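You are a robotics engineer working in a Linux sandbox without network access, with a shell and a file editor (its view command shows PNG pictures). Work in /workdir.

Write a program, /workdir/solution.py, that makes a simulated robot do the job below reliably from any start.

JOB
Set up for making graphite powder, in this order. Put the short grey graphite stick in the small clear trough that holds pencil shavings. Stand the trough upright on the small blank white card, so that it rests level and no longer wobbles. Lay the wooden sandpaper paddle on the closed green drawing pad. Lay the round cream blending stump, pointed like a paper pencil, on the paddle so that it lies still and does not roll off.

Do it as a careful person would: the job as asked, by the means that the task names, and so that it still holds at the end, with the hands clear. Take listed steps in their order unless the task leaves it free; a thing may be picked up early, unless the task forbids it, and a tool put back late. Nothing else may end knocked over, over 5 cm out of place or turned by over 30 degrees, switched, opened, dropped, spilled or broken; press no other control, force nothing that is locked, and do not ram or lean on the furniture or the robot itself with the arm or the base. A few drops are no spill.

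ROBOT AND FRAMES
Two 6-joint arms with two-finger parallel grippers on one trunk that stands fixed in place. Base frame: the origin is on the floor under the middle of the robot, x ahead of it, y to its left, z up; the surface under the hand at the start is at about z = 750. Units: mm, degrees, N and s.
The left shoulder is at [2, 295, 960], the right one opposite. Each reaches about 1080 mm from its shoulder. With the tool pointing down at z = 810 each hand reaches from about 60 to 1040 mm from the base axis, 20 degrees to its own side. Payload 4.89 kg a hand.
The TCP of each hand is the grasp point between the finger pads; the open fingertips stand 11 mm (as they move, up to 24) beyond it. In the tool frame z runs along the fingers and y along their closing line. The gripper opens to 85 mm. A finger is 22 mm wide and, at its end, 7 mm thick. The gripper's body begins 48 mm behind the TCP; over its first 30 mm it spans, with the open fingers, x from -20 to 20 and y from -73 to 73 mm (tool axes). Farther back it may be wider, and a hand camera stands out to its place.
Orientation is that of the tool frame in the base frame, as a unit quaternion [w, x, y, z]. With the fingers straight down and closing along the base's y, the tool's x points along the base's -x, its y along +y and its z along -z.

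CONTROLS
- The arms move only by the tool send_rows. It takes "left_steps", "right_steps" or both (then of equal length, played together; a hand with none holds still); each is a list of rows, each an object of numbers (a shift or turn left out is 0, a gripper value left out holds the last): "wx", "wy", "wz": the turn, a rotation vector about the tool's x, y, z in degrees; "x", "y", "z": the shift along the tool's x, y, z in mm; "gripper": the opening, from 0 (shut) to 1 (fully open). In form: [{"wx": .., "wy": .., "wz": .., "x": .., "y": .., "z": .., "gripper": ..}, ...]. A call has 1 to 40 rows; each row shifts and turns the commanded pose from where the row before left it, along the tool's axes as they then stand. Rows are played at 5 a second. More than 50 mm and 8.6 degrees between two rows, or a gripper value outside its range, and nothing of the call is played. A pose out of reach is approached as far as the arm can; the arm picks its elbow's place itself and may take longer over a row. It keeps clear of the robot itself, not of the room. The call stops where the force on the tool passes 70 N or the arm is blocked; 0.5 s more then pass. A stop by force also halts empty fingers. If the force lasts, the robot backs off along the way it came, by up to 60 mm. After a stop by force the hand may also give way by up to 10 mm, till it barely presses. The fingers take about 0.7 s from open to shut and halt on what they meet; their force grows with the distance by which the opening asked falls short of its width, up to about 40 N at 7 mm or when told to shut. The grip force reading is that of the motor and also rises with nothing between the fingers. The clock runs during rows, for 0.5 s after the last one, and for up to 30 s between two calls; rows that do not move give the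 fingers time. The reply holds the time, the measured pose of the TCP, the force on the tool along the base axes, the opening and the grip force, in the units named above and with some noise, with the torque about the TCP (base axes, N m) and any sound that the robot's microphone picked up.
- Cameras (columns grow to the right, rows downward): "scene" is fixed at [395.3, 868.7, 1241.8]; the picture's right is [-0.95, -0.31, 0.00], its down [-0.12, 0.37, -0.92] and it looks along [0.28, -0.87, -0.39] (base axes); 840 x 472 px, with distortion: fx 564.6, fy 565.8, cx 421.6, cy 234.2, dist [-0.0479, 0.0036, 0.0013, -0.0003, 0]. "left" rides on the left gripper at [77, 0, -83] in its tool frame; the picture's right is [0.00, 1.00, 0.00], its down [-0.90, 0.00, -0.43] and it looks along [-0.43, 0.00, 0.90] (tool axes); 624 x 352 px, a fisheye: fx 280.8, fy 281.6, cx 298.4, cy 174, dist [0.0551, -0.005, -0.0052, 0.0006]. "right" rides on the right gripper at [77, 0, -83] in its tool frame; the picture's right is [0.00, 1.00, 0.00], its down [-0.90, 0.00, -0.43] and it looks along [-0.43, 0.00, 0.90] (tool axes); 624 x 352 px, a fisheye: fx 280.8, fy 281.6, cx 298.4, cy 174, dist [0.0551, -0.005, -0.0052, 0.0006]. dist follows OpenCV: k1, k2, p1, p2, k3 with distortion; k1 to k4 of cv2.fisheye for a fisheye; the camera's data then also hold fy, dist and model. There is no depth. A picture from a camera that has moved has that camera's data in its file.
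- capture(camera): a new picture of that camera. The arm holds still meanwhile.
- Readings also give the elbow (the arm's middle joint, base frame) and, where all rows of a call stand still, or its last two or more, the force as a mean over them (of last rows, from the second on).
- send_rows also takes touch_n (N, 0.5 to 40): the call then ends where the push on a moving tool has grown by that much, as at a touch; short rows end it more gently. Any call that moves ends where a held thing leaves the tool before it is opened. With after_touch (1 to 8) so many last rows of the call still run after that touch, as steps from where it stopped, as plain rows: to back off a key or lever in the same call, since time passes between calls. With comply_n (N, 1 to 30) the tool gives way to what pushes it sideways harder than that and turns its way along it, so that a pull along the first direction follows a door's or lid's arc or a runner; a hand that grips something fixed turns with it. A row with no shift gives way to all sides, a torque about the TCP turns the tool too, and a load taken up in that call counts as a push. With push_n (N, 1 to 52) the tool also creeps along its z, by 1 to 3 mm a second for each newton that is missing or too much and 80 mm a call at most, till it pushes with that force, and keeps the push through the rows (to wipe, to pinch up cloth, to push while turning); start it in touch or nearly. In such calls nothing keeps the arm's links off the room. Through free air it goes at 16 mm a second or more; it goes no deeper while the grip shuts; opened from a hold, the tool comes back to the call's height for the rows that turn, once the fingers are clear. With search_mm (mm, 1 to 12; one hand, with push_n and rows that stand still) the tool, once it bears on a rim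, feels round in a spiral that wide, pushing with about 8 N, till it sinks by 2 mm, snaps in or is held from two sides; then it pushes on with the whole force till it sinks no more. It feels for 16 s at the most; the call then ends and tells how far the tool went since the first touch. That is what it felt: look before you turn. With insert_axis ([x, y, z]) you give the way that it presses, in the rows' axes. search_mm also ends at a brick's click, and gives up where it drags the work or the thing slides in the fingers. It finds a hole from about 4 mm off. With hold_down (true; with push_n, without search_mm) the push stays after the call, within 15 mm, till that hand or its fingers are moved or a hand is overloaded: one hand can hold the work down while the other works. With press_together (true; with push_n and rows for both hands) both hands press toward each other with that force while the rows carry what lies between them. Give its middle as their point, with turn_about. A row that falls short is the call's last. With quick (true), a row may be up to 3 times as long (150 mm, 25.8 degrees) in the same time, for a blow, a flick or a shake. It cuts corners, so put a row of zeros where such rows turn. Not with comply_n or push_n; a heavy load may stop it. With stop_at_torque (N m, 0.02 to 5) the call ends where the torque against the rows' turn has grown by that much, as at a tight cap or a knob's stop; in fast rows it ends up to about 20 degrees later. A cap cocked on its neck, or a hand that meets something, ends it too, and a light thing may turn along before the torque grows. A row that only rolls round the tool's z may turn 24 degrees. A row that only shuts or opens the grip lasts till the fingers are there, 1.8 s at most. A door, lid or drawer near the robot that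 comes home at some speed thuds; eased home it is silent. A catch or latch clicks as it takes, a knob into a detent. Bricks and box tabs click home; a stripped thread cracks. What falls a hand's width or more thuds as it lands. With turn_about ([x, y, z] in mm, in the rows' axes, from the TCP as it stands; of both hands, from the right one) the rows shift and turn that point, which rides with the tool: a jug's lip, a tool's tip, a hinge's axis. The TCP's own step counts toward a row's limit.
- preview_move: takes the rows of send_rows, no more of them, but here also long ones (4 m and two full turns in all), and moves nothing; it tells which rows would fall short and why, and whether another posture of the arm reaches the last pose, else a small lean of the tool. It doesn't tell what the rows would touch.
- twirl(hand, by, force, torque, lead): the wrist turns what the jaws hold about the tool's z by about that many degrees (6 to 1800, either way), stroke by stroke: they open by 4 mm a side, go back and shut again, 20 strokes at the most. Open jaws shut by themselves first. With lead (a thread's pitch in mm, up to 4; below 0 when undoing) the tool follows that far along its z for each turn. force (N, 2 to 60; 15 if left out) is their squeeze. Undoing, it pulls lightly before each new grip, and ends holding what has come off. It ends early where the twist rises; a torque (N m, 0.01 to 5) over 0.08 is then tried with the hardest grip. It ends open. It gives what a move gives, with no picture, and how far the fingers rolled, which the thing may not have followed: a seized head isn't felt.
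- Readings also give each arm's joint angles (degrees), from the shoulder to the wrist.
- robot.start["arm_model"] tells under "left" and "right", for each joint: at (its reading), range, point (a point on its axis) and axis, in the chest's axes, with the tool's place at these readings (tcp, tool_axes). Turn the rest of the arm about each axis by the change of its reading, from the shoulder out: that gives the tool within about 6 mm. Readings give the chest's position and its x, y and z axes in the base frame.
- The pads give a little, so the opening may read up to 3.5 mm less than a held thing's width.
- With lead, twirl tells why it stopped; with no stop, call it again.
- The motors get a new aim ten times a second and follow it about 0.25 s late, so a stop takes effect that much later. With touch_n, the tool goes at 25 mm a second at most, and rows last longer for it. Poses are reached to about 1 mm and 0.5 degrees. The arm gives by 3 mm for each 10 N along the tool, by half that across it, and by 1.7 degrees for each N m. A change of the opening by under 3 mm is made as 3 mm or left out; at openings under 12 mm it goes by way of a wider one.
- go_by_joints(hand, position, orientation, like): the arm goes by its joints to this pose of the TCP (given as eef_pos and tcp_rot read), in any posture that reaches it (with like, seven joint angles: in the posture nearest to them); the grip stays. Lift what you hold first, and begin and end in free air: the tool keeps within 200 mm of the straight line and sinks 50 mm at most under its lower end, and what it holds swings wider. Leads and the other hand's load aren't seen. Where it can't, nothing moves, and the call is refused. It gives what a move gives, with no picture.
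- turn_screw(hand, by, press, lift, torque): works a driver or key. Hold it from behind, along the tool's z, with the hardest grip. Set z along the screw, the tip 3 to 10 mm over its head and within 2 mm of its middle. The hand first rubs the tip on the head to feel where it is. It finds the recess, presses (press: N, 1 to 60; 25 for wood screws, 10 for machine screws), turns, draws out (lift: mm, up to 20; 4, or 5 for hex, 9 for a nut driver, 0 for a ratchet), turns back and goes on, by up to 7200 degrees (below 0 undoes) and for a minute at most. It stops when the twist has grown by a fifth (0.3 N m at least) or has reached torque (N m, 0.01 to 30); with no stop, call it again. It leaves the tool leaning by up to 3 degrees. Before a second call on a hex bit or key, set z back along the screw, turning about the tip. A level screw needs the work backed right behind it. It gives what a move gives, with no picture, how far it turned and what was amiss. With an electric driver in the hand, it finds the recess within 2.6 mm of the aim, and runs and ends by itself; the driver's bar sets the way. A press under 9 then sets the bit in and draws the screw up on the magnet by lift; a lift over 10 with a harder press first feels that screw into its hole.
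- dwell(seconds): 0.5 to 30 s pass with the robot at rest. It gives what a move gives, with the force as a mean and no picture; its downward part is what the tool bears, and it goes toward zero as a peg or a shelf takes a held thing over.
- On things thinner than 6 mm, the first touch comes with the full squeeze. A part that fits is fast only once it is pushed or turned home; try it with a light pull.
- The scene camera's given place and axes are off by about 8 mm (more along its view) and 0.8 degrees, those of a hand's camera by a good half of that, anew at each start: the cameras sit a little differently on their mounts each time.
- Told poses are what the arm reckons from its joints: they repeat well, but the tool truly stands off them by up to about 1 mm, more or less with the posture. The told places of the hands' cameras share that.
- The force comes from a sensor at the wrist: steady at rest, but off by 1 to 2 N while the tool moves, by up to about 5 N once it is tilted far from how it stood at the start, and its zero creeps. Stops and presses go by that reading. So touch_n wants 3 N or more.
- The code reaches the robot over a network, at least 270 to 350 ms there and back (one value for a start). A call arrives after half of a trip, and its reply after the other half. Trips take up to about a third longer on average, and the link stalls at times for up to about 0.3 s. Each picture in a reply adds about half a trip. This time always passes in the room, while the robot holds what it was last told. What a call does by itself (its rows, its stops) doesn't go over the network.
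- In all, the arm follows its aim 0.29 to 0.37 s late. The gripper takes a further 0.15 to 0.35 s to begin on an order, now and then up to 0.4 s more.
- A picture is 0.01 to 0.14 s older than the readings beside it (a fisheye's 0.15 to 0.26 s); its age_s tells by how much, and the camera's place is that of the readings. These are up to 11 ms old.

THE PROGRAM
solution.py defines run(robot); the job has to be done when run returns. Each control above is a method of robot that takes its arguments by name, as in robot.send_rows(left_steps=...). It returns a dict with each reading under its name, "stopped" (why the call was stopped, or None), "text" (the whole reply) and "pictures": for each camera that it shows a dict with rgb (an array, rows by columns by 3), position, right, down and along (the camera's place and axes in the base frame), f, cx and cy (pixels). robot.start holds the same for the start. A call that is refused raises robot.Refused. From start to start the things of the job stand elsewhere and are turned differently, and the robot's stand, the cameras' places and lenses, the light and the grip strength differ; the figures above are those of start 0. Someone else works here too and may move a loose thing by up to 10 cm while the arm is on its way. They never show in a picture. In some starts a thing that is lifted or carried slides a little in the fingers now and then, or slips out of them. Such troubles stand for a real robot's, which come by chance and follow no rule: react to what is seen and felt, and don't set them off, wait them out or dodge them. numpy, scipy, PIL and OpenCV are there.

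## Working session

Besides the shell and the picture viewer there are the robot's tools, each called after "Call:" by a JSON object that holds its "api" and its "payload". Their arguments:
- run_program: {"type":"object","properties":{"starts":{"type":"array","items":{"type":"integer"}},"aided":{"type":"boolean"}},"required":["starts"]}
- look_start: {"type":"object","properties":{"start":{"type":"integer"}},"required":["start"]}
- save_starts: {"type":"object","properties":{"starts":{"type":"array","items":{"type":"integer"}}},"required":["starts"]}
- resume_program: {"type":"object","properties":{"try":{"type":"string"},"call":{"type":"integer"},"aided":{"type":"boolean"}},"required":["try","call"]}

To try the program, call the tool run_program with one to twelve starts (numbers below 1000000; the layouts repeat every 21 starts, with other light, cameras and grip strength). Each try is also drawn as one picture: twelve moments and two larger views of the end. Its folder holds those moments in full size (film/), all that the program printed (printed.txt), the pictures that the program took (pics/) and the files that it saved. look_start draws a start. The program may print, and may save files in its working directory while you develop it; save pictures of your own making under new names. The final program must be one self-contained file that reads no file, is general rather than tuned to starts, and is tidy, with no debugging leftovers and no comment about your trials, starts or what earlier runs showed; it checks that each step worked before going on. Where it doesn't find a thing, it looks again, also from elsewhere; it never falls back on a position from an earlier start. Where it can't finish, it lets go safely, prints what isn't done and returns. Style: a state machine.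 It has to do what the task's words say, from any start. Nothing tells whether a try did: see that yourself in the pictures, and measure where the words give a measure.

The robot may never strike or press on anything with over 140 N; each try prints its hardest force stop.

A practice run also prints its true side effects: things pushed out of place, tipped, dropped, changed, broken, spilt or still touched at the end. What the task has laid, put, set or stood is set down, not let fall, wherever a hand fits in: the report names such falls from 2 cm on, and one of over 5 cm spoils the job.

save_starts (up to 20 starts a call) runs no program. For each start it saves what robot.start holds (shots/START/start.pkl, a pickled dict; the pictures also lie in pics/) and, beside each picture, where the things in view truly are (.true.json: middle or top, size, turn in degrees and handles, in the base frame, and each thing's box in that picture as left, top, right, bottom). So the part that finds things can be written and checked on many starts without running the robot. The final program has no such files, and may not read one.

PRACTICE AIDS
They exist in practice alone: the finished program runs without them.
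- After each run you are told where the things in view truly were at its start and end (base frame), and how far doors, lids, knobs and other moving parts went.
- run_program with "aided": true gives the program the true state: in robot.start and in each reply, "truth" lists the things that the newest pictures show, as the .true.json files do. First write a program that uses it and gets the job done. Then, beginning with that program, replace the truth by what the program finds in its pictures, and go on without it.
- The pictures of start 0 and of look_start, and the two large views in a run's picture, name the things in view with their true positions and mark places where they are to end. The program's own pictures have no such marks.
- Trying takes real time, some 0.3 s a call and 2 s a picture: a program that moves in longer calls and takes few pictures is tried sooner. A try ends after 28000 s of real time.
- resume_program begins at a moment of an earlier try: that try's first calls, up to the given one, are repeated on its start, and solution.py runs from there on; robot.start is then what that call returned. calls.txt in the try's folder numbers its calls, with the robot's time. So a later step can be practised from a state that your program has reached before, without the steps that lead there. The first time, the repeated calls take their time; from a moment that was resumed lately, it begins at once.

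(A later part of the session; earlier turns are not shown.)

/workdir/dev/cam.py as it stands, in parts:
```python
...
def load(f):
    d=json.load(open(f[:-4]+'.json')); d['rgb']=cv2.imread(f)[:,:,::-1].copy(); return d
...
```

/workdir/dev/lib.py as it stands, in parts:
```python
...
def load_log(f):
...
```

```bash
cd /workdir; cat dev/lib.py dev/base.py; cat solution.py | tail -120; cat dev/list.py; python dev/list.py
```

```text
import glob,pickle,time,sys,json
src=''.join(open(f).read() for f in sorted(glob.glob('/workdir/src/*.py')))
exec(compile(src,'all','exec'))
NAMES=dict(stick='graphite stick',trough='shavings tray',card='small mount board',paddle='sandpaper lead pointer',pad='drawing pad',stump='blending stump')
def load_log(f):
    log=pickle.load(open(f,'rb'))
    mounts={h:np.zeros(6) for h in HANDS}; views=[]
    for l in log:
        if l['hand']=='scene': continue
        if len(l['pose'])==2:
            p,R=l['pose']; y,pi,r=Rotation.from_matrix(R@TOOL_DOWN).as_euler('ZYX',degrees=True); pose=np.r_[p,y,-pi,r]
        else: pose=l['pose']
        v=View(l['hand'],l['pic'],pose,l['opening'],mounts[l['hand']]); v.tag=l['tag']; v.pose=pose; v.truth=l.get('truth'); views.append(v)
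    T={}
    for l in log:
        for t in l.get('truth') or []: T.setdefault(t['name'],t)
    return views,mounts,T
import numpy as np, time, pickle
from scipy.spatial.transform import Rotation as Rot
def pose(r,h):
    w,x,y,z=r[h+'_tcp_rot']
    return np.array(r[h+'_eef_pos'],float),Rot.from_quat([x,y,z,w]).as_matrix()
DOWN=np.diag([-1.,1,-1])
def ori(yaw=0,pitch=0,roll=0):
    return Rot.from_euler('z',yaw,degrees=True).as_matrix()@Rot.from_euler('y',-pitch,degrees=True).as_matrix()@Rot.from_euler('x',roll,degrees=True).as_matrix()@DOWN
def rows(p0,R0,p1,R1,step=45,turn=8,grip=None):
    w=Rot.from_matrix(R0.T@R1).as_rotvec(degrees=True)
    n=int(max(1,np.ceil(np.linalg.norm(p1-p0)/step),np.ceil(np.linalg.norm(w)/turn)))
    out=[];R=R0
    for i in range(n):
        d=R.T@(p1-p0)/n
        r=dict(x=float(d[0]),y=float(d[1]),z=float(d[2]),wx=float(w[0]/n),wy=float(w[1]/n),wz=float(w[2]/n))
        if grip is not None: r['gripper']=grip
        out.append(r)
        R=R@Rot.from_rotvec(w/n,degrees=True).as_matrix()
    return out
class B:
    def __init__(s,robot): s.robot=robot; s.r=robot.start; s.n=0
    def go(s,h,p,R=None,step=45,grip=None,verbose=True,**kw):
        p0,R0=pose(s.r,h)
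        if R is None: R=R0
        p=np.array(p,float)
        t=time.time()
        s.r=s.robot.send_rows(**{h+'_steps':rows(p0,R0,p,R,step,grip=grip)},**kw)
        p1,R1=pose(s.r,h)
        if verbose: print('go',h,p.round(1),'err',(p1-p).round(1),np.round(Rot.from_matrix(R1@R.T).as_rotvec(degrees=True),2),'stop',s.r['stopped'],list(s.r.get('pictures',{})),'t',s.r['t'],'F',s.r[h+'_wrist_force'],'open',s.r[h+'_opening'],s.r[h+'_grasp_force'],'real %.1f'%(time.time()-t))
        return s.r
    def cap(s,c):
        r=s.robot.capture(camera=c)
        return r
    def truth(s,name):
        return [t for t in s.robot.start['truth'] if t['name']==name][0]
def ypr(R):
    y,p,r=Rot.from_matrix(R@DOWN).as_euler('ZYX',degrees=True)
    return np.array([y,-p,r])
def prows(r,h,goal,n=None,grip=None):
    p0,R0=pose(r,h); a0=np.r_[p0,ypr(R0)]; a1=np.array(goal,float)
    m=int(max(1,np.ceil(np.linalg.norm(a1[:3]-p0)/45),np.ceil(np.linalg.norm(a1[3:]-a0[3:])/8)))
    if n is None: return m
    out=[];p,R=p0,R0
    for i in range(1,n+1):
        a=a0+(a1-a0)*i/n; Rn=ori(*a[3:]); d=R.T@(a[:3]-p); w=Rot.from_matrix(R.T@Rn).as_rotvec(degrees=True)
        row=dict(zip(['x','y','z','wx','wy','wz'],map(float,[*d,*w])))
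        if grip is not None: row['gripper']=grip
        out.append(row); p,R=a[:3],Rn
    return out
def mv(b,grip=None,**goals):
    n=max(prows(b.r,h,g) for h,g in goals.items())
    b.r=b.robot.send_rows(**{h+'_steps':prows(b.r,h,g,n,grip)+[{}] for h,g in goals.items()})
    for h,g in goals.items():
        p,R=pose(b.r,h); print(h,np.round(g,1),'err',(np.r_[p,ypr(R)]-g).round(1),b.r['stopped'],b.r[h+'_joint angles'])
import numpy as np, time, pickle
from scipy.spatial.transform import Rotation as Rot
def pose(r,h):
    w,x,y,z=r[h+'_tcp_rot']
    return np.array(r[h+'_eef_pos'],float),Rot.from_quat([x,y,z,w]).as_matrix()
DOWN=np.diag([-1.,1,-1])
def ori(yaw=0,pitch=0,roll=0):
    return Rot.from_euler('z',yaw,degrees=True).as_matrix()@Rot.from_euler('y',-pitch,degrees=True).as_matrix()@Rot.from_euler('x',roll,degrees=True).as_matrix()@DOWN
def rows(p0,R0,p1,R1,step=45,turn=8,grip=None):
    w=Rot.from_matrix(R0.T@R1).as_rotvec(degrees=True)
    n=int(max(1,np.ceil(np.linalg.norm(p1-p0)/step),np.ceil(np.linalg.norm(w)/turn)))
    out=[];R=R0
    for i in range(n):
        d=R.T@(p1-p0)/n
        r=dict(x=float(d[0]),y=float(d[1]),z=float(d[2]),wx=float(w[0]/n),wy=float(w[1]/n),wz=float(w[2]/n))
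        if grip is not None: r['gripper']=grip
        out.append(r)
        R=R@Rot.from_rotvec(w/n,degrees=True).as_matrix()
    return out
class B:
    def __init__(s,robot): s.robot=robot; s.r=robot.start; s.n=0
    def go(s,h,p,R=None,step=45,grip=None,verbose=True,**kw):
        p0,R0=pose(s.r,h)
        if R is None: R=R0
        p=np.array(p,float)
        t=time.time()
        s.r=s.robot.send_rows(**{h+'_steps':rows(p0,R0,p,R,step,grip=grip)},**kw)
        p1,R1=pose(s.r,h)
        if verbose: print('go',h,p.round(1),'err',(p1-p).round(1),np.round(Rot.from_matrix(R1@R.T).as_rotvec(degrees=True),2),'stop',s.r['stopped'],list(s.r.get('pictures',{})),'t',s.r['t'],'F',s.r[h+'_wrist_force'],'open',s.r[h+'_opening'],s.r[h+'_grasp_force'],'real %.1f'%(time.time()-t))
        return s.r
    def cap(s,c):
        r=s.robot.capture(camera=c)
        return r
    def truth(s,name):
        return [t for t in s.robot.start['truth'] if t['name']==name][0]
def ypr(R):
    y,p,r=Rot.from_matrix(R@DOWN).as_euler('ZYX',degrees=True)
    return np.array([y,-p,r])
def prows(r,h,goal,n=None,grip=None):
    p0,R0=pose(r,h); a0=np.r_[p0,ypr(R0)]; a1=np.array(goal,float)
    m=int(max(1,np.ceil(np.linalg.norm(a1[:3]-p0)/45),np.ceil(np.linalg.norm(a1[3:]-a0[3:])/8)))
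    if n is None: return m
    out=[];p,R=p0,R0
    for i in range(1,n+1):
        a=a0+(a1-a0)*i/n; Rn=ori(*a[3:]); d=R.T@(a[:3]-p); w=Rot.from_matrix(R.T@Rn).as_rotvec(degrees=True)
        row=dict(zip(['x','y','z','wx','wy','wz'],map(float,[*d,*w])))
        if grip is not None: row['gripper']=grip
        out.append(row); p,R=a[:3],Rn
    return out
def mv(b,grip=None,**goals):
    n=max(prows(b.r,h,g) for h,g in goals.items())
    b.r=b.robot.send_rows(**{h+'_steps':prows(b.r,h,g,n,grip)+[{}] for h,g in goals.items()})
    for h,g in goals.items():
        p,R=pose(b.r,h); print(h,np.round(g,1),'err',(np.r_[p,ypr(R)]-g).round(1),b.r['stopped'],b.r[h+'_joint angles'])
import sys
def tipr(w): return np.sqrt(57.5**2-(37-(85-w)/2)**2)-33
def run(robot):
    sys.stdout=open('out.txt','w')
    b=B(robot); log=[]
    cmd={h:np.r_[pose(b.r,h)[0],ypr(pose(b.r,h)[1])] for h in('left','right')}
    T={t['name']:t for t in robot.start['truth']}
    def cap(h,tag):
        r=b.cap(h); log.append(dict(tag=tag,hand=h,pic=r['pictures'][h],pose=pose(b.r,h),opening=b.r[h+'_opening'],truth=r.get('truth')))
        T.update({t['name']:t for t in r['truth']})
    def go(h,g,step=45,grip=None,note='',**kw):
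        a0=cmd[h];a1=np.array(g,float)
        n=int(max(1,np.ceil(np.linalg.norm(a1[:3]-a0[:3])/step),np.ceil(np.linalg.norm(a1[3:]-a0[3:])/8)))
        out=[];p,R=a0[:3],ori(*a0[3:])
        for i in range(1,n+1):
            a=a0+(a1-a0)*i/n; Rn=ori(*a[3:]); d=R.T@(a[:3]-p); w=Rot.from_matrix(R.T@Rn).as_rotvec(degrees=True)
            row=dict(zip(['x','y','z','wx','wy','wz'],map(float,[*d,*w])))
            if grip is not None: row['gripper']=grip/85
            out.append(row); p,R=a[:3],Rn
        b.r=robot.send_rows(**{h+'_steps':out},**kw); p,R=pose(b.r,h); m=np.r_[p,ypr(R)]
        print(note,h,np.round(g,1),'err',(m-g).round(1),b.r['stopped'],'F',b.r[h+'_wrist_force'],'open',b.r[h+'_opening'],b.r[h+'_grasp_force'],'t',b.r['t'],{k:v for k,v in b.r.items() if not k.startswith(('left','right','chest')) and k not in('text','truth','pictures','t','stopped')})
        cmd[h]=m if b.r['stopped'] else a1
    def grip(h,w):
        b.r=robot.send_rows(**{h+'_steps':[{'gripper':w/85}]}); print('grip',w,'->',b.r[h+'_opening'],b.r[h+'_grasp_force'],b.r['stopped'],'F',b.r[h+'_wrist_force'],'t',b.r['t'],pose(b.r,h)[0]-cmd[h][:3])
    def job(h,name,axis,off,width,op,sq,zt,goal,gyaw,dz,rel):
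        t=T[name]; yaw=(t['yaw']+axis+90)%180-90; a=np.radians(t['yaw']+axis); x,y=np.array(t['centre'][:2])+off*np.array([np.cos(a),np.sin(a)])
        z=zt+tipr(width)
        go(h,[x,y,870,yaw,0,0],grip=op)
        if name=='graphite stick':
            go(h,[x,y,z+8,yaw,0,0]); go(h,[x,y,z-8,yaw,0,0],step=2,touch_n=3,note='desk touch'); print('tip z',cmd[h][2]-tipr(op)); go(h,[x,y,z+8,yaw,0,0])
        go(h,[x,y,z+10,yaw,0,0]); go(h,[x,y,z,yaw,0,0],touch_n=4); cap(h,'down '+name)
        grip(h,sq); go(h,[x,y,z+20,yaw,0,0],step=10); cap(h,'held '+name); go(h,[x,y,z+55,yaw,0,0])
        gyaw=(gyaw-yaw+90)%180-90+yaw
        go(h,[*goal,z+55,gyaw,0,0],step=30); cap(h,'over '+name)
        go(h,[*goal,z+dz+8,gyaw,0,0],step=15); go(h,[*goal,z+dz-4,gyaw,0,0],step=1,touch_n=3,note='set'); print('dz',cmd[h][2]-z)
        cap(h,'set '+name); grip(h,rel); cap(h,'open '+name)
        go(h,[*goal,z+dz+20,gyaw,0,0],step=5); go(h,[*goal,870,gyaw,0,0],grip=None); cap(h,'after '+name); print(T[name])
    cap('right','x'); cap('left','x')
    go('left',[560,480,1000,0,0,0]); cap('left','x')
    t=T['shavings tray']; a=np.radians(t['yaw']+90)
    job('right','graphite stick',90,0,7,26,3,751.5,np.array(t['centre'][:2])+10*np.array([np.cos(a),np.sin(a)]),t['yaw']+90,4,14)
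    job('right','shavings tray',90,10,58,80,54,764,T['small mount board']['centre'][:2],T['small mount board']['yaw'],2,76)
    job('right','sandpaper lead pointer',0,15,32,50,28,751.5,T['drawing pad']['centre'][:2],T['drawing pad']['yaw']+90,10,44)
    go('right',[500,-350,950,0,0,0])
    t=T['sandpaper lead pointer']; a=np.radians(t['yaw'])
    job('left','blending stump',0,0,11,30,7,751.5,np.array(t['centre'][:2])+30*np.array([np.cos(a),np.sin(a)]),t['yaw'],19,20)
    for i in range(3):
        robot.dwell(seconds=5); cap('left','wait'); print(T['blending stump'])
    pickle.dump(log,open('log.pkl','wb')); sys.stdout.close(); sys.stdout=sys.__stdout__
import json,pickle,sys
import numpy as np
names=['graphite stick','shavings tray','small mount board','sandpaper lead pointer','drawing pad','blending stump']
for s in range(21):
    d=pickle.load(open(f'shots/{s}/start.pkl','rb'))
    T={}
    for c in ['scene','left','right']:
        for t in json.load(open(f'shots/{s}/pics/000_{c}.true.json'))['things']:
            T.setdefault(t['name'],t)
    print('---',s,d['left_eef_pos'],d['right_eef_pos'],d['pictures']['scene']['position'],d['chest position'])
    for n in names:
        t=T.get(n)
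        print('   ',n, t and (t['centre'],t['size'],t['yaw'],t['tilt'],t['foot_top_z']))
    print('    others',[n for n in T if n not in names])
--- 0 [558.9, 43.0, 1056.8] [509.6, -317.0, 1106.5] [ 395.3  868.7 1241.8] [0.1, -0.2, 960.1]
    graphite stick ([629.0, -515.0, 753.0], [7.0, 47.0, 7.0], 119.0, 0, [750.0, 757.0])
    shavings tray ([493.0, -411.0, 769.0], [58.0, 88.0, 38.0], -23.0, 0, [750.0, 788.0])
    small mount board ([546.0, -117.0, 751.0], [148.0, 105.0, 2.0], -19.0, 0, [750.0, 752.0])
    sandpaper lead pointer ([988.0, -219.0, 754.0], [180.0, 32.0, 9.0], 52.0, 0, [750.0, 759.0])
    drawing pad ([597.0, 159.0, 755.0], [148.0, 210.0, 10.0], -75.0, 0, [750.0, 760.0])
    blending stump ([920.0, 376.0, 755.0], [135.0, 11.0, 11.0], 57.0, 0, [750.0, 761.0])
    others ['block eraser', 'drawing pencil', 'battery eraser', 'sharpener crank']
--- 1 [528.0, 189.5, 1100.6] [673.3, -382.9, 1035.6] [ 687.7  986.9 1307.9] [-0.1, 0.1, 959.9]
    graphite stick ([651.0, -456.0, 753.0], [7.0, 47.0, 7.0], -109.0, 0, [750.0, 757.0])
    shavings tray ([531.0, -334.0, 769.0], [58.0, 88.0, 38.0], 60.0, 0, [750.0, 788.0])
    small mount board ([592.0, -129.0, 751.0], [148.0, 105.0, 2.0], 28.0, 0, [750.0, 752.0])
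    sandpaper lead pointer ([970.0, -260.0, 754.0], [180.0, 32.0, 9.0], -85.0, 0, [750.0, 759.0])
    drawing pad ([530.0, 376.0, 755.0], [148.0, 210.0, 10.0], 148.0, 0, [750.0, 760.0])
    blending stump ([866.0, 532.0, 755.0], [135.0, 11.0, 11.0], -161.0, 0, [750.0, 761.0])
    others ['shading study', 'eraser button', 'battery eraser', 'sharpener crank', 'block eraser', 'spray button', 'kneaded eraser', 'drawing pencil', 'fixative spray']
--- 2 [591.5, 119.4, 1098.3] [641.3, -417.6, 1022.2] [1094.3 -863.  1114.4] [-0.1, -0.1, 960.1]
    graphite stick ([485.0, -297.0, 753.0], [7.0, 47.0, 7.0], -159.0, 0, [750.0, 757.0])
    shavings tray ([485.0, -398.0, 769.0], [58.0, 88.0, 38.0], -47.0, 0, [750.0, 788.0])
    small mount board ([583.0, 80.0, 751.0], [148.0, 105.0, 2.0], -87.0, 0, [750.0, 752.0])
    sandpaper lead pointer ([720.0, -372.0, 754.0], [180.0, 32.0, 9.0], 112.0, 0, [750.0, 759.0])
    drawing pad ([519.0, 313.0, 755.0], [148.0, 210.0, 10.0], 158.0, 0, [750.0, 760.0])
    blending stump ([999.0, 329.0, 755.0], [135.0, 11.0, 11.0], 44.0, 0, [750.0, 761.0])
    others ['sharpener crank', 'shading study', 'battery eraser', 'eraser button', 'eraser nib', 'block eraser', 'drawing pencil']
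--- 3 [554.4, 83.3, 1091.9] [495.3, -448.3, 1031.4] [ 102.1 -883.9 1268.4] [0.1, 0.0, 960.0]
    graphite stick ([697.0, -519.0, 753.0], [7.0, 47.0, 7.0], -74.0, 0, [750.0, 757.0])
    shavings tray ([520.0, -409.0, 769.0], [58.0, 88.0, 38.0], -114.0, 0, [750.0, 788.0])
    small mount board ([545.0, -30.0, 751.0], [148.0, 105.0, 2.0], -158.0, 0, [750.0, 752.0])
    sandpaper lead pointer ([788.0, -302.0, 754.0], [180.0, 32.0, 9.0], 25.0, 0, [750.0, 759.0])
    drawing pad ([556.0, 185.0, 755.0], [148.0, 210.0, 10.0], -17.0, 0, [750.0, 760.0])
    blending stump ([900.0, 365.0, 755.0], [135.0, 11.0, 11.0], -86.0, 0, [750.0, 761.0])
    others ['sharpener crank']
--- 4 [531.2, 180.3, 1020.5] [627.7, -374.0, 1059.6] [ 279.1  918.9 1259.2] [0.1, -0.1, 959.8]
    graphite stick ([351.0, -207.0, 753.0], [7.0, 47.0, 7.0], -111.0, 0, [750.0, 757.0])
    shavings tray ([276.0, -37.0, 769.0], [58.0, 88.0, 38.0], 86.0, 0, [750.0, 788.0])
    small mount board ([440.0, -69.0, 751.0], [148.0, 105.0, 2.0], 49.0, 0, [750.0, 752.0])
    sandpaper lead pointer ([800.0, -149.0, 754.0], [180.0, 32.0, 9.0], 79.0, 0, [750.0, 759.0])
    drawing pad ([409.0, 136.0, 755.0], [148.0, 210.0, 10.0], -80.0, 0, [750.0, 760.0])
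    blending stump ([906.0, 256.0, 755.0], [135.0, 11.0, 11.0], 97.0, 0, [750.0, 761.0])
    others ['drawing pencil', 'sketch sheet', 'shading study', 'spray button', 'yellow artificial flower bunch', 'blue artificial flower bunch', 'red artificial flower bunch']
--- 5 [535.5, 166.2, 1097.0] [548.0, -416.0, 1004.5] [  69.2  944.  1128.7] [0.1, -0.1, 960.0]
    graphite stick ([608.0, -322.0, 753.0], [7.0, 47.0, 7.0], 136.0, 0, [750.0, 757.0])
    shavings tray ([419.0, -196.0, 769.0], [58.0, 88.0, 38.0], -15.0, 0, [750.0, 788.0])
    small mount board ([490.0, -40.0, 751.0], [148.0, 105.0, 2.0], 28.0, 0, [750.0, 752.0])
    sandpaper lead pointer ([679.0, -413.0, 754.0], [180.0, 32.0, 9.0], -80.0, 0, [750.0, 759.0])
    drawing pad ([543.0, 235.0, 755.0], [148.0, 210.0, 10.0], -66.0, 0, [750.0, 760.0])
    blending stump ([723.0, 508.0, 755.0], [135.0, 11.0, 11.0], -19.0, 0, [750.0, 761.0])
    others ['sharpener crank', 'shading study', 'battery eraser', 'right desk drawer', 'block eraser', 'drawing pencil']
--- 6 [646.1, 216.7, 1064.0] [588.2, -302.3, 1062.0] [ 173.4  893.2 1184.9] [-0.1, 0.1, 960.0]
    graphite stick ([496.0, -302.0, 753.0], [7.0, 47.0, 7.0], -90.0, 0, [750.0, 757.0])
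    shavings tray ([427.0, -122.0, 769.0], [58.0, 88.0, 38.0], 91.0, 0, [750.0, 788.0])
    small mount board ([592.0, 60.0, 751.0], [148.0, 105.0, 2.0], -59.0, 0, [750.0, 752.0])
    sandpaper lead pointer ([685.0, -232.0, 754.0], [180.0, 32.0, 9.0], 84.0, 0, [750.0, 759.0])
    drawing pad ([465.0, 317.0, 755.0], [148.0, 210.0, 10.0], 161.0, 0, [750.0, 760.0])
    blending stump ([696.0, 378.0, 755.0], [135.0, 11.0, 11.0], -15.0, 0, [750.0, 761.0])
    others ['drawing pencil', 'sketch sheet', 'battery eraser', 'yellow artificial flower bunch', 'eraser button', 'blue artificial flower bunch', 'sharpener crank']
--- 7 [550.8, 105.4, 1102.9] [490.8, -361.2, 1002.2] [1121.1  743.3 1085.8] [0.1, 0.0, 959.9]
    graphite stick ([484.0, -456.0, 753.0], [7.0, 47.0, 7.0], 25.0, 0, [750.0, 757.0])
    shavings tray ([588.0, -326.0, 769.0], [58.0, 88.0, 38.0], -77.0, 0, [750.0, 788.0])
    small mount board ([522.0, -167.0, 751.0], [148.0, 105.0, 2.0], 135.0, 0, [750.0, 752.0])
    sandpaper lead pointer ([747.0, -338.0, 754.0], [180.0, 32.0, 9.0], -178.0, 0, [750.0, 759.0])
    drawing pad ([520.0, 297.0, 755.0], [148.0, 210.0, 10.0], -177.0, 0, [750.0, 760.0])
    blending stump ([841.0, 339.0, 755.0], [135.0, 11.0, 11.0], 176.0, 0, [750.0, 761.0])
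    others ['sharpener crank', 'battery eraser', 'eraser button', 'block eraser', 'shading study', 'drawing pencil', 'sketch sheet']
--- 8 [549.7, 109.7, 1026.1] [543.9, -303.4, 1087.0] [ 175.3 -753.1 1141. ] [0.0, 0.0, 959.8]
    graphite stick ([669.0, -123.0, 753.0], [7.0, 47.0, 7.0], -177.0, 0, [750.0, 757.0])
    shavings tray ([489.0, -226.0, 769.0], [58.0, 88.0, 38.0], -179.0, 0, [750.0, 788.0])
    small mount board ([541.0, -74.0, 751.0], [148.0, 105.0, 2.0], -95.0, 0, [750.0, 752.0])
    sandpaper lead pointer ([737.0, -275.0, 754.0], [180.0, 32.0, 9.0], -180.0, 0, [750.0, 759.0])
    drawing pad ([510.0, 203.0, 755.0], [148.0, 210.0, 10.0], 103.0, 0, [750.0, 760.0])
    blending stump ([789.0, 461.0, 755.0], [135.0, 11.0, 11.0], -168.0, 0, [750.0, 761.0])
    others ['drawing pencil', 'block eraser', 'sketch sheet', 'yellow artificial flower bunch', 'blue artificial flower bunch', 'sharpener crank', 'paper slip']
--- 9 [558.0, 54.3, 1055.0] [582.7, -454.1, 1015.0] [  428.7 -1027.5  1180.8] [-0.1, -0.0, 960.0]
    graphite stick ([524.0, -320.0, 753.0], [7.0, 47.0, 7.0], 13.0, 0, [750.0, 757.0])
    shavings tray ([643.0, -430.0, 769.0], [58.0, 88.0, 38.0], -132.0, 0, [750.0, 788.0])
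    small mount board ([507.0, -95.0, 751.0], [148.0, 105.0, 2.0], 126.0, 0, [750.0, 752.0])
    sandpaper lead pointer ([671.0, -228.0, 754.0], [180.0, 32.0, 9.0], -8.0, 0, [750.0, 759.0])
    drawing pad ([554.0, 168.0, 755.0], [148.0, 210.0, 10.0], 31.0, 0, [750.0, 760.0])
    blending stump ([1004.0, 385.0, 755.0], [135.0, 11.0, 11.0], 174.0, 0, [750.0, 761.0])
    others ['sharpener crank', 'shading study', 'block eraser', 'drawing pencil', 'battery eraser']
--- 10 [551.0, 100.2, 1069.8] [606.8, -330.9, 1107.8] [ 138.8 -793.1 1255.1] [0.0, 0.0, 960.0]
    graphite stick ([559.0, -276.0, 753.0], [7.0, 47.0, 7.0], -58.0, 0, [750.0, 757.0])
    shavings tray ([454.0, -110.0, 769.0], [58.0, 88.0, 38.0], 50.0, 0, [750.0, 788.0])
    small mount board ([601.0, -148.0, 751.0], [148.0, 105.0, 2.0], 62.0, 0, [750.0, 752.0])
    sandpaper lead pointer ([908.0, -291.0, 754.0], [180.0, 32.0, 9.0], 2.0, 0, [750.0, 759.0])
    drawing pad ([524.0, 141.0, 755.0], [148.0, 210.0, 10.0], 173.0, 0, [750.0, 760.0])
    blending stump ([632.0, 357.0, 755.0], [135.0, 11.0, 11.0], -9.0, 0, [750.0, 761.0])
    others ['drawing pencil', 'sharpener crank', 'block eraser', 'shading study', 'battery eraser', 'eraser button', 'sketch sheet']
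--- 11 [545.1, 130.6, 1007.7] [599.5, -428.7, 1029.8] [ 215.6  831.4 1256.5] [-0.1, 0.1, 959.9]
    graphite stick ([435.0, -359.0, 753.0], [7.0, 47.0, 7.0], 2.0, 0, [750.0, 757.0])
    shavings tray ([673.0, -361.0, 769.0], [58.0, 88.0, 38.0], 159.0, 0, [750.0, 788.0])
    small mount board ([447.0, -26.0, 751.0], [148.0, 105.0, 2.0], 3.0, 0, [750.0, 752.0])
    sandpaper lead pointer ([830.0, -263.0, 754.0], [180.0, 32.0, 9.0], 4.0, 0, [750.0, 759.0])
    drawing pad ([565.0, 364.0, 755.0], [148.0, 210.0, 10.0], 97.0, 0, [750.0, 760.0])
    blending stump ([872.0, 344.0, 755.0], [135.0, 11.0, 11.0], 29.0, 0, [750.0, 761.0])
    others ['sharpener crank', 'shading study', 'drawing pencil', 'sketch sheet', 'battery eraser', 'eraser button', 'block eraser']
--- 12 [523.9, 198.6, 1104.4] [574.1, -220.2, 1036.2] [ 992.8 1099.5 1135.7] [0.2, 0.0, 960.0]
    graphite stick ([558.0, -305.0, 753.0], [7.0, 47.0, 7.0], 81.0, 0, [750.0, 757.0])
    shavings tray ([653.0, -242.0, 769.0], [58.0, 88.0, 38.0], 178.0, 0, [750.0, 788.0])
    small mount board ([527.0, -149.0, 751.0], [148.0, 105.0, 2.0], -113.0, 0, [750.0, 752.0])
    sandpaper lead pointer ([722.0, -59.0, 754.0], [180.0, 32.0, 9.0], -92.0, 0, [750.0, 759.0])
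    drawing pad ([550.0, 243.0, 755.0], [148.0, 210.0, 10.0], -159.0, 0, [750.0, 760.0])
    blending stump ([966.0, 585.0, 755.0], [135.0, 11.0, 11.0], 11.0, 0, [750.0, 761.0])
    others ['battery eraser', 'block eraser']
--- 13 [538.7, 154.6, 1021.3] [612.9, -415.6, 1026.6] [1238.   637.3 1320.7] [-0.0, 0.1, 959.9]
    graphite stick ([475.0, -467.0, 753.0], [7.0, 47.0, 7.0], 32.0, 0, [750.0, 757.0])
    shavings tray ([512.0, -129.0, 769.0], [58.0, 88.0, 38.0], -170.0, 0, [750.0, 788.0])
    small mount board ([655.0, -14.0, 751.0], [148.0, 105.0, 2.0], 166.0, 0, [750.0, 752.0])
    sandpaper lead pointer ([646.0, -270.0, 754.0], [180.0, 32.0, 9.0], -132.0, 0, [750.0, 759.0])
    drawing pad ([545.0, 329.0, 755.0], [148.0, 210.0, 10.0], 145.0, 0, [750.0, 760.0])
    blending stump ([855.0, 404.0, 755.0], [135.0, 11.0, 11.0], 111.0, 0, [750.0, 761.0])
    others ['sharpener crank', 'shading study', 'drawing pencil', 'sketch sheet', 'block eraser', 'battery eraser', 'eraser button']
--- 14 [529.1, 184.6, 1056.9] [614.8, -290.0, 1090.6] [ -87.1 1158.  1268.4] [0.1, -0.0, 960.0]
    graphite stick ([689.0, -59.0, 753.0], [7.0, 47.0, 7.0], -21.0, 0, [750.0, 757.0])
    shavings tray ([548.0, -182.0, 769.0], [58.0, 88.0, 38.0], -162.0, 0, [750.0, 788.0])
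    small mount board ([554.0, 6.0, 751.0], [148.0, 105.0, 2.0], 34.0, 0, [750.0, 752.0])
    sandpaper lead pointer ([780.0, -223.0, 754.0], [180.0, 32.0, 9.0], 8.0, 0, [750.0, 759.0])
    drawing pad ([531.0, 220.0, 755.0], [148.0, 210.0, 10.0], -13.0, 0, [750.0, 760.0])
    blending stump ([730.0, 465.0, 755.0], [135.0, 11.0, 11.0], -32.0, 0, [750.0, 761.0])
    others ['sharpener crank', 'shading study', 'battery eraser', 'drawing pencil']
--- 15 [544.2, 134.2, 1041.0] [594.9, -462.0, 1021.8] [ 221.2  913.6 1322. ] [0.0, -0.1, 960.2]
    graphite stick ([543.0, -606.0, 753.0], [7.0, 47.0, 7.0], -82.0, 0, [750.0, 757.0])
    shavings tray ([543.0, -275.0, 769.0], [58.0, 88.0, 38.0], -14.0, 0, [750.0, 788.0])
    small mount board ([487.0, -124.0, 751.0], [148.0, 105.0, 2.0], -169.0, 0, [750.0, 752.0])
    sandpaper lead pointer ([826.0, -310.0, 754.0], [180.0, 32.0, 9.0], -169.0, 0, [750.0, 759.0])
    drawing pad ([479.0, 101.0, 755.0], [148.0, 210.0, 10.0], -113.0, 0, [750.0, 760.0])
    blending stump ([792.0, 528.0, 755.0], [135.0, 11.0, 11.0], -150.0, 0, [750.0, 761.0])
    others ['sharpener crank', 'shading study', 'drawing pencil', 'sketch sheet', 'battery eraser', 'eraser button', 'block eraser']
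--- 16 [556.2, 65.8, 1080.7] [603.8, -437.4, 1070.7] [1176.1 -672.7 1211.2] [0.1, 0.1, 960.0]
    graphite stick ([526.0, -435.0, 753.0], [7.0, 47.0, 7.0], -138.0, 0, [750.0, 757.0])
    shavings tray ([585.0, -353.0, 769.0], [58.0, 88.0, 38.0], -13.0, 0, [750.0, 788.0])
    small mount board ([645.0, -32.0, 751.0], [148.0, 105.0, 2.0], -163.0, 0, [750.0, 752.0])
    sandpaper lead pointer ([771.0, -288.0, 754.0], [180.0, 32.0, 9.0], -150.0, 0, [750.0, 759.0])
    drawing pad ([695.0, 180.0, 755.0], [148.0, 210.0, 10.0], -3.0, 0, [750.0, 760.0])
    blending stump ([736.0, 414.0, 755.0], [135.0, 11.0, 11.0], 67.0, 0, [750.0, 761.0])
    others ['sharpener crank']
--- 17 [553.6, 87.0, 1060.6] [507.7, -338.2, 1107.9] [ 260.3 -881.4 1137.1] [-0.0, 0.0, 960.2]
    graphite stick ([724.0, -216.0, 753.0], [7.0, 47.0, 7.0], 113.0, 0, [750.0, 757.0])
    shavings tray ([697.0, -414.0, 769.0], [58.0, 88.0, 38.0], -18.0, 0, [750.0, 788.0])
    small mount board ([575.0, -263.0, 751.0], [148.0, 105.0, 2.0], 136.0, 0, [750.0, 752.0])
    sandpaper lead pointer ([935.0, -330.0, 754.0], [180.0, 32.0, 9.0], -5.0, 0, [750.0, 759.0])
    drawing pad ([535.0, 256.0, 755.0], [148.0, 210.0, 10.0], 78.0, 0, [750.0, 760.0])
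    blending stump ([774.0, 390.0, 755.0], [135.0, 11.0, 11.0], 8.0, 0, [750.0, 761.0])
    others ['drawing pencil', 'block eraser']
--- 18 [649.7, 282.5, 1015.1] [556.1, -333.2, 1055.7] [ 211.7 -981.  1177.5] [0.0, -0.0, 960.1]
    graphite stick ([530.0, -541.0, 753.0], [7.0, 47.0, 7.0], 84.0, 0, [750.0, 757.0])
    shavings tray ([611.0, -34.0, 769.0], [58.0, 88.0, 38.0], -49.0, 0, [750.0, 788.0])
    small mount board ([480.0, 11.0, 751.0], [148.0, 105.0, 2.0], -100.0, 0, [750.0, 752.0])
    sandpaper lead pointer ([605.0, -259.0, 754.0], [180.0, 32.0, 9.0], 91.0, 0, [750.0, 759.0])
    drawing pad ([508.0, 289.0, 755.0], [148.0, 210.0, 10.0], -134.0, 0, [750.0, 760.0])
    blending stump ([727.0, 390.0, 755.0], [135.0, 11.0, 11.0], -6.0, 0, [750.0, 761.0])
    others ['drawing pencil', 'sketch sheet', 'sharpener crank', 'blending brush', 'yellow artificial flower bunch', 'paper slip', 'blue artificial flower bunch']
--- 19 [563.4, 221.0, 1059.2] [620.0, -385.6, 1010.1] [ 969.2 -910.7 1152.4] [-0.1, 0.0, 959.9]
    graphite stick ([468.0, -466.0, 753.0], [7.0, 47.0, 7.0], -19.0, 0, [750.0, 757.0])
    shavings tray ([559.0, -175.0, 769.0], [58.0, 88.0, 38.0], -78.0, 0, [750.0, 788.0])
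    small mount board ([568.0, -24.0, 751.0], [148.0, 105.0, 2.0], 29.0, 0, [750.0, 752.0])
    sandpaper lead pointer ([789.0, -270.0, 754.0], [180.0, 32.0, 9.0], -21.0, 0, [750.0, 759.0])
    drawing pad ([566.0, 311.0, 755.0], [148.0, 210.0, 10.0], 161.0, 0, [750.0, 760.0])
    blending stump ([875.0, 578.0, 755.0], [135.0, 11.0, 11.0], -24.0, 0, [750.0, 761.0])
    others ['sharpener crank', 'shading study', 'battery eraser', 'eraser button', 'drawing pencil', 'sketch sheet', 'block eraser', 'eraser nib']
--- 20 [529.2, 185.3, 1026.6] [663.9, -428.8, 1065.4] [1093.9  841.8 1113.2] [-0.2, 0.1, 959.9]
    graphite stick ([641.0, -435.0, 753.0], [7.0, 47.0, 7.0], 11.0, 0, [750.0, 757.0])
    shavings tray ([721.0, -260.0, 769.0], [58.0, 88.0, 38.0], 28.0, 0, [750.0, 788.0])
    small mount board ([659.0, -19.0, 751.0], [148.0, 105.0, 2.0], 164.0, 0, [750.0, 752.0])
    sandpaper lead pointer ([944.0, -312.0, 754.0], [180.0, 32.0, 9.0], 2.0, 0, [750.0, 759.0])
    drawing pad ([619.0, 350.0, 755.0], [148.0, 210.0, 10.0], -95.0, 0, [750.0, 760.0])
    blending stump ([900.0, 372.0, 755.0], [135.0, 11.0, 11.0], 46.0, 0, [750.0, 761.0])
    others ['sharpener crank', 'shading study', 'battery eraser', 'eraser button']
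```

```bash
cd /workdir; cat dev/top.py dev/cal.py dev/mont.py dev/gt.py; ls runs/005_start0 runs/005_start0/pics | head -60; python - <<'E'
exec(open('dev/lib.py').read())
views,mounts,T=load_log('runs/005_start0/log.pkl')
for v in views: print(v.tag,v.hand,np.round(v.pose),v.opening)
for n,t in T.items(): print(n,t['centre'],t['size'],t['yaw'])
import pickle
d=pickle.load(open('shots/0/start.pkl','rb'))
print(d.keys()); print(d['arm_model'])
print(d['text'])
E
```

```text
import sys,pickle; sys.path.insert(0,'dev')
from cam import *
def top(p,x0,x1,y0,y1,z=750,res=2.):
    X,Y=np.meshgrid(np.arange(x0,x1,res),np.arange(y0,y1,res),indexing='ij')
    uv=proj(p,np.stack([X,Y,0*X+z],-1)).astype(np.float32)
    return cv2.remap(p['rgb'][:,:,::-1],uv[...,0],uv[...,1],cv2.INTER_LINEAR)
if __name__=='__main__':
    log=pickle.load(open(sys.argv[1],'rb'))
    ims=[top(l['pic'],200,1200,-800,800,res=2.5) for l in log if l['tag']=='survey']
    ims+= [top(log[2]['pic'],200,1200,-800,800,res=2.5)]
    cv2.imwrite('view/a.png',np.vstack([np.hstack(ims[i:i+3]) for i in (0,3,6)]))
import sys; sys.path.insert(0,'dev')
from lib import *
np.set_printoptions(suppress=True,linewidth=170)
out={}; G=pickle.load(open('dev/gt.pkl','rb')); ims=[]
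def err(v,m,g):
    # error of a point 100 mm under the TCP, seen on a known plane
    X=v.tcp+v.tool[:,2]*100; pl,ax=v.frame(g); d=ax.T@(X-pl); pl,ax=v.frame(m); d=ax@d
    return v.tool.T@(pl+d*(X[2]-pl[2])/d[2]-X)
for s in range(11):
    views,mounts,T=load_log(f'runs/005_start{s}/log.pkl')
    t=time.time(); sv=[v for v in views if v.tag in('survey','start')]
    ok=calibrate(sv,mounts); first,fit,hit,owner=calibrate.debug
    print(s,ok,len(first),'%.1fs'%(time.time()-t),(mounts['left']-G[s]['left']).round(2),(mounts['right']-G[s]['right']).round(2),err(views[0],mounts['left'],G[s]['left'])[:2].round(1),err(views[1],mounts['right'],G[s]['right'])[:2].round(1),np.bincount(owner))
    out[s]=mounts
    if s<6:
        im=np.zeros((510,780,3),np.uint8)
        for p,o in zip(hit,owner): cv2.circle(im,(int((p[1]+780)/2),int((p[0]-180)/2)),0,[(o*67)%200+55,(o*131)%200+55,(o*29)%200+55] if 0 else tuple(int(c) for c in np.random.RandomState(o).randint(60,255,3)),-1)
        ims.append(im)
pickle.dump(out,open('dev/mounts.pkl','wb'))
cv2.imwrite('view/a.png',np.vstack([np.hstack(ims[i:i+2]) for i in range(0,4,2)]))
import cv2,sys,numpy as np
out=sys.argv[1]; cols=int(sys.argv[2]); sc=float(sys.argv[3])
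ims=[]
for f in sys.argv[4:]:
    im=cv2.imread(f); im=cv2.resize(im,None,fx=sc,fy=sc,interpolation=cv2.INTER_CUBIC if sc>1 else cv2.INTER_AREA)
    cv2.putText(im,'/'.join(f.split('/')[-3:]).replace('/pics','').replace('.png',''),(5,15),0,0.5,(0,0,255),1); ims.append(im)
H=max(i.shape[0] for i in ims);W=max(i.shape[1] for i in ims)
ims=[cv2.copyMakeBorder(i,0,H-i.shape[0],0,W-i.shape[1],0) for i in ims]
while len(ims)%cols: ims.append(np.zeros_like(ims[0]))
cv2.imwrite(out,np.vstack([np.hstack(ims[i:i+cols]) for i in range(0,len(ims),cols)]))
import sys; sys.path.insert(0,'dev')
from lib import *
np.set_printoptions(suppress=True,linewidth=170)
def rect_edges(c,yaw,L,W,n=12):
    u=heading(yaw); v=heading(yaw+90); P=[];N=[]
    for a,b,la,lb in((u,v,L,W),(v,u,W,L)):
        for s in(1,-1):
            for t in np.linspace(-.42,.42,n): P.append(c+s*a*la/2+b*t*lb); N.append(s*a)
    return np.array(P),np.array(N)
def gt(f,m0,intr):
    views,mounts,T=load_log(f)
    for h in HANDS: mounts[h][:]=m0[h]
    R=[(np.array(T[n]['centre'][:2]),T[n]['yaw'],*T[n]['size'][:2],751.5) for n in('small mount board','shading study')]
    cs=np.array(T['sketch sheet']['corners']) if 'corners' in T['sketch sheet'] else None
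    R.append((np.array(T['sketch sheet']['centre'][:2]),0,297,210,750.2))
    obs=[]
    for vi,v in enumerate(views):
        v.mask_hand(5.0)
        lin=((v.rgb/255)**2.2).mean(-1)
        for ri,(c,yaw,L,W,z) in enumerate(R):
            P,N=rect_edges(c,yaw,L,W); t=np.arange(-9,9.01,.25)
            pts=at_height(P[:,None]+N[:,None]*t[None,:,None],z)
            val,ok=v.sample(pts,v.rgb.mean(-1)); 
            for k in range(len(P)):
                p=val[k]
                if not ok[k].all() or v.pixel_size(pts[k,0])>2.3: continue
                hi,lo=p[:8].mean(),p[-8:].mean()
                if hi-lo<90 or p[:12].std()>6 or p[-12:].std()>6: continue
                e=t[0]+((p-lo)/(hi-lo)).sum()*.25-.125
                obs.append((vi,ri,k,*v.project(at_height(P[k]+N[k]*e,z)),v.pixel_size(pts[k,0])))
    obs=np.array(obs)
    def fun(x):
        res=[]
        for vi,v in enumerate(views):
            o=obs[obs[:,0]==vi]
            if not len(o): continue
            hi=HANDS.index(v.hand); m=x[hi*6:hi*6+6]; k=x[21+4*hi:25+4*hi]*intr
            xy=(o[:,3:5]-v.centre-k[1:3])/(v.focal*(1+k[0]/100)); td=np.linalg.norm(xy,axis=1); th=td.copy()
            for _ in range(8): th=td/np.polyval([*(v.dist+[k[3]/100,0,0,0])[::-1],1],th*th)
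            d=np.c_[xy/td[:,None]*np.sin(th)[:,None],np.cos(th)]; pl,ax=v.frame(m); d=d@ax.T
            for ri,(c,yaw,L,W,z) in enumerate(R):
                s=o[:,1]==ri; dx=x[12+3*ri:15+3*ri]
                P,N=rect_edges(c+dx[:2],yaw+dx[2],L,W); kk=o[s,2].astype(int)
                hit=pl[:2]+d[s,:2]*((z-pl[2])/d[s,2:])
                res.append(((hit-P[kk])*N[kk]).sum(1)/o[s,5]-x[29+vi])
        return np.concatenate(res+[x[12:21]/.3*.5,x[21:29]*.02,x[29:]*.1])
    x0=np.r_[m0['left'],m0['right'],np.zeros(17+len(views))]
    fit=least_squares(fun,x0,loss='soft_l1',f_scale=.3)
    x=fit.x
    print(len(obs),'L',x[:6].round(2),'R',x[6:12].round(2),'intr',x[21:29].round(2) if intr else '','rms %.3f'%np.sqrt(np.mean(np.minimum(fit.fun**2,1))),'bloom',x[29:].mean().round(2))
    return dict(left=x[:6],right=x[6:12])
if __name__=='__main__':
    M=pickle.load(open('dev/mounts.pkl','rb')); G={}
    for s in range(11):
        print(s,'BA  L',M[s]['left'].round(2),'R',M[s]['right'].round(2))
        G[s]=gt(f'runs/005_start{s}/log.pkl',M[s],0)
        if s<6: gt(f'runs/005_start{s}/log.pkl',M[s],1)
    pickle.dump(G,open('dev/gt.pkl','wb'))
runs/005_start0:
calls.txt
film
film.png
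log.pkl
pics
printed.txt
solution.py

runs/005_start0/pics:
000_left.json
000_left.png
000_right.json
000_right.png
000_scene.json
000_scene.png
002_left.json
002_left.png
003_right.json
003_right.png
006_left.json
006_left.png
007_right.json
007_right.png
009_left.json
009_left.png
010_right.json
010_right.png
013_left.json
013_left.png
014_right.json
014_right.png
019_right.json
019_right.png
024_right.json
024_right.png
029_right.json
029_right.png
035_left.json
035_left.png
start left [ 559.   43. 1057.    0.   -0.    0.] 85
start right [ 510. -317. 1106.   -0.   -0.    0.] 85
survey left [ 400.  170. 1020.   -0.  -12.   -0.] 85.2
survey right [ 400. -170. 1020.   -0.  -12.   -0.] 85.2
survey left [ 560.  500. 1020.  -75.   -0.   -0.] 85.2
survey right [ 561. -500. 1019.   75.    0.   -0.] 85.2
survey left [ 721.  399. 1020.    0.   15.   -0.] 85.2
survey right [ 719. -398. 1020.    0.   15.   -0.] 85.2
survey left [ 700.  170. 1019.   75.    0.   -0.] 85.2
survey right [ 700. -170. 1019.  -75.    0.   -0.] 85.2
graphite stick right [ 628. -516.  920.   29.   -0.    0.] 30.0
shavings tray right [ 494. -411.  850.   67.    0.    0.] 85.2
sandpaper lead pointer right [ 878. -220.  880.   -0.   15.    0.] 59.1
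blending stump left [810. 376. 880.  -0.  15.   0.] 34.5
graphite stick [629.0, -515.0, 753.0] [7.0, 47.0, 7.0] 119.0
shavings tray [493.0, -411.0, 769.0] [58.0, 88.0, 38.0] -23.0
small mount board [546.0, -117.0, 751.0] [148.0, 105.0, 2.0] -19.0
sandpaper lead pointer [988.0, -219.0, 754.0] [180.0, 32.0, 9.0] 52.0
drawing pad [597.0, 159.0, 755.0] [148.0, 210.0, 10.0] -75.0
blending stump [920.0, 376.0, 755.0] [135.0, 11.0, 11.0] 57.0
block eraser [800.0, -75.0, 756.0] [58.0, 23.0, 12.0] 10.0
drawing pencil [848.0, 54.0, 753.0] [160.0, 8.0, 7.0] -1.0
battery eraser [834.0, -144.0, 759.0] [107.0, 25.0, 18.0] -6.0Traceback (most recent call last):
  File "<stdin>", line 4, in <module>
KeyError: 'size'
```

View /workdir/start0/pics/000_scene.png

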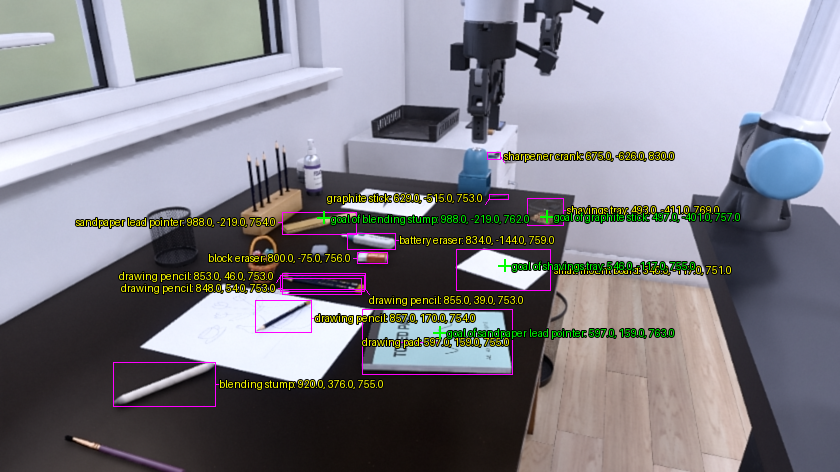

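```bash
cd /workdir; python - <<'E'
import pickle
d=pickle.load(open('shots/0/start.pkl','rb'))
print(d.keys()); print(d['arm_model'])
print(d.get('text'))
E
python dev/top.py runs/005_start0/log.pkl
```

```text
dict_keys(['stopped', 'text', 't', 'left_eef_pos', 'left_tcp_rot', 'left_wrist_force', 'left_wrist_torque', 'left_opening', 'left_grasp_force', 'left_joint angles', 'left_elbow', 'right_eef_pos', 'right_tcp_rot', 'right_wrist_force', 'right_wrist_torque', 'right_opening', 'right_grasp_force', 'right_joint angles', 'right_elbow', 'chest position', 'chest axes', 'pictures', 'arm_model'])
{'left': {'at': [24.72, 17.06, 0.0, 82.87, 99.93, 90.0, 24.71], 'range': [[-170.0, 170.0], [-95.0, 112.0], [0.0, 0.0], [2.0, 164.0], [-66.0, 273.0], [-170.0, 170.0], [-175.0, 175.0]], 'point': [[60.0, 420.0, 0.0], [2.3, 294.6, 0.0], [2.3, 294.6, 0.0], [170.4, 361.5, 406.3], [521.1, 200.0, 338.7], [468.0, 84.6, 338.7], [558.8, 42.8, 238.7]], 'axis': [[0.0, 0.0, -1.0], [0.4182, 0.9084, 0.0], [0.0, 0.0, 0.0], [0.4182, 0.9084, 0.0], [-0.4182, -0.9084, 0.0], [0.9084, -0.4182, -0.0001], [0.0001, -0.0001, 1.0]], 'slides': [False, False, False, False, False, False, False], 'tcp': [558.8, 42.9, 96.6], 'tool_axes': [[-1.0, 0.0001, 0.0001], [0.0001, 1.0, 0.0001], [-0.0001, 0.0001, -1.0]]}, 'right': {'at': [-4.04, -6.63, 0.0, 101.57, 94.93, 89.95, -3.93], 'range': [[-170.0, 170.0], [-95.0, 112.0], [0.0, 0.0], [2.0, 164.0], [-66.0, 273.0], [-170.0, 170.0], [-175.0, 175.0]], 'point': [[60.0, -420.0, 0.0], [69.7, -282.3, 0.0], [69.7, -282.3, 0.0], [11.6, -409.6, 422.2], [401.1, -437.1, 388.4], [410.1, -310.4, 388.4], [509.8, -317.3, 288.4]], 'axis': [[0.0, 0.0, 1.0], [0.0704, 0.9975, 0.0], [0.0, 0.0, 0.0], [0.0704, 0.9975, 0.0], [-0.0704, -0.9975, 0.0], [-0.9975, 0.0704, 0.0001], [-0.0001, 0.0008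, -1.0]], 'slides': [False, False, False, False, False, False, False], 'tcp': [509.8, -317.2, 146.4], 'tool_axes': [[-1.0, 0.0018, 0.0001], [0.0018, 1.0, 0.0008], [-0.0001, 0.0008, -1.0]]}}
t: 0.0
left_eef_pos: [558.9, 43.0, 1056.8]
left_tcp_rot: [0.0, 0.0, 1.0, 0.0]
left_wrist_force: [0.0, 0.0, 0.0]
left_wrist_torque: [0.0, 0.0, 0.0]
left_opening: 85.2
left_grasp_force: 0.1
left_joint angles: [24.7, 17.1, 0.0, 82.9, 99.9, 90.0, 24.7]
left_elbow: [169.8, 361.0, 1365.9]
right_eef_pos: [509.6, -317.0, 1106.5]
right_tcp_rot: [0.0, 0.001, 1.0, 0.0]
right_wrist_force: [0.0, 0.0, 0.0]
right_wrist_torque: [0.0, 0.0, 0.0]
right_opening: 85.2
right_grasp_force: 0.1
right_joint angles: [-4.0, -6.6, 0.0, 101.6, 94.9, 90.0, -3.9]
right_elbow: [11.9, -410.0, 1382.1]
chest position: [0.1, -0.2, 960.1]
chest axes: [[1.0, 0.0, 0.0], [0.0, 1.0, 0.0], [0.0, 0.0, 1.0]]
```

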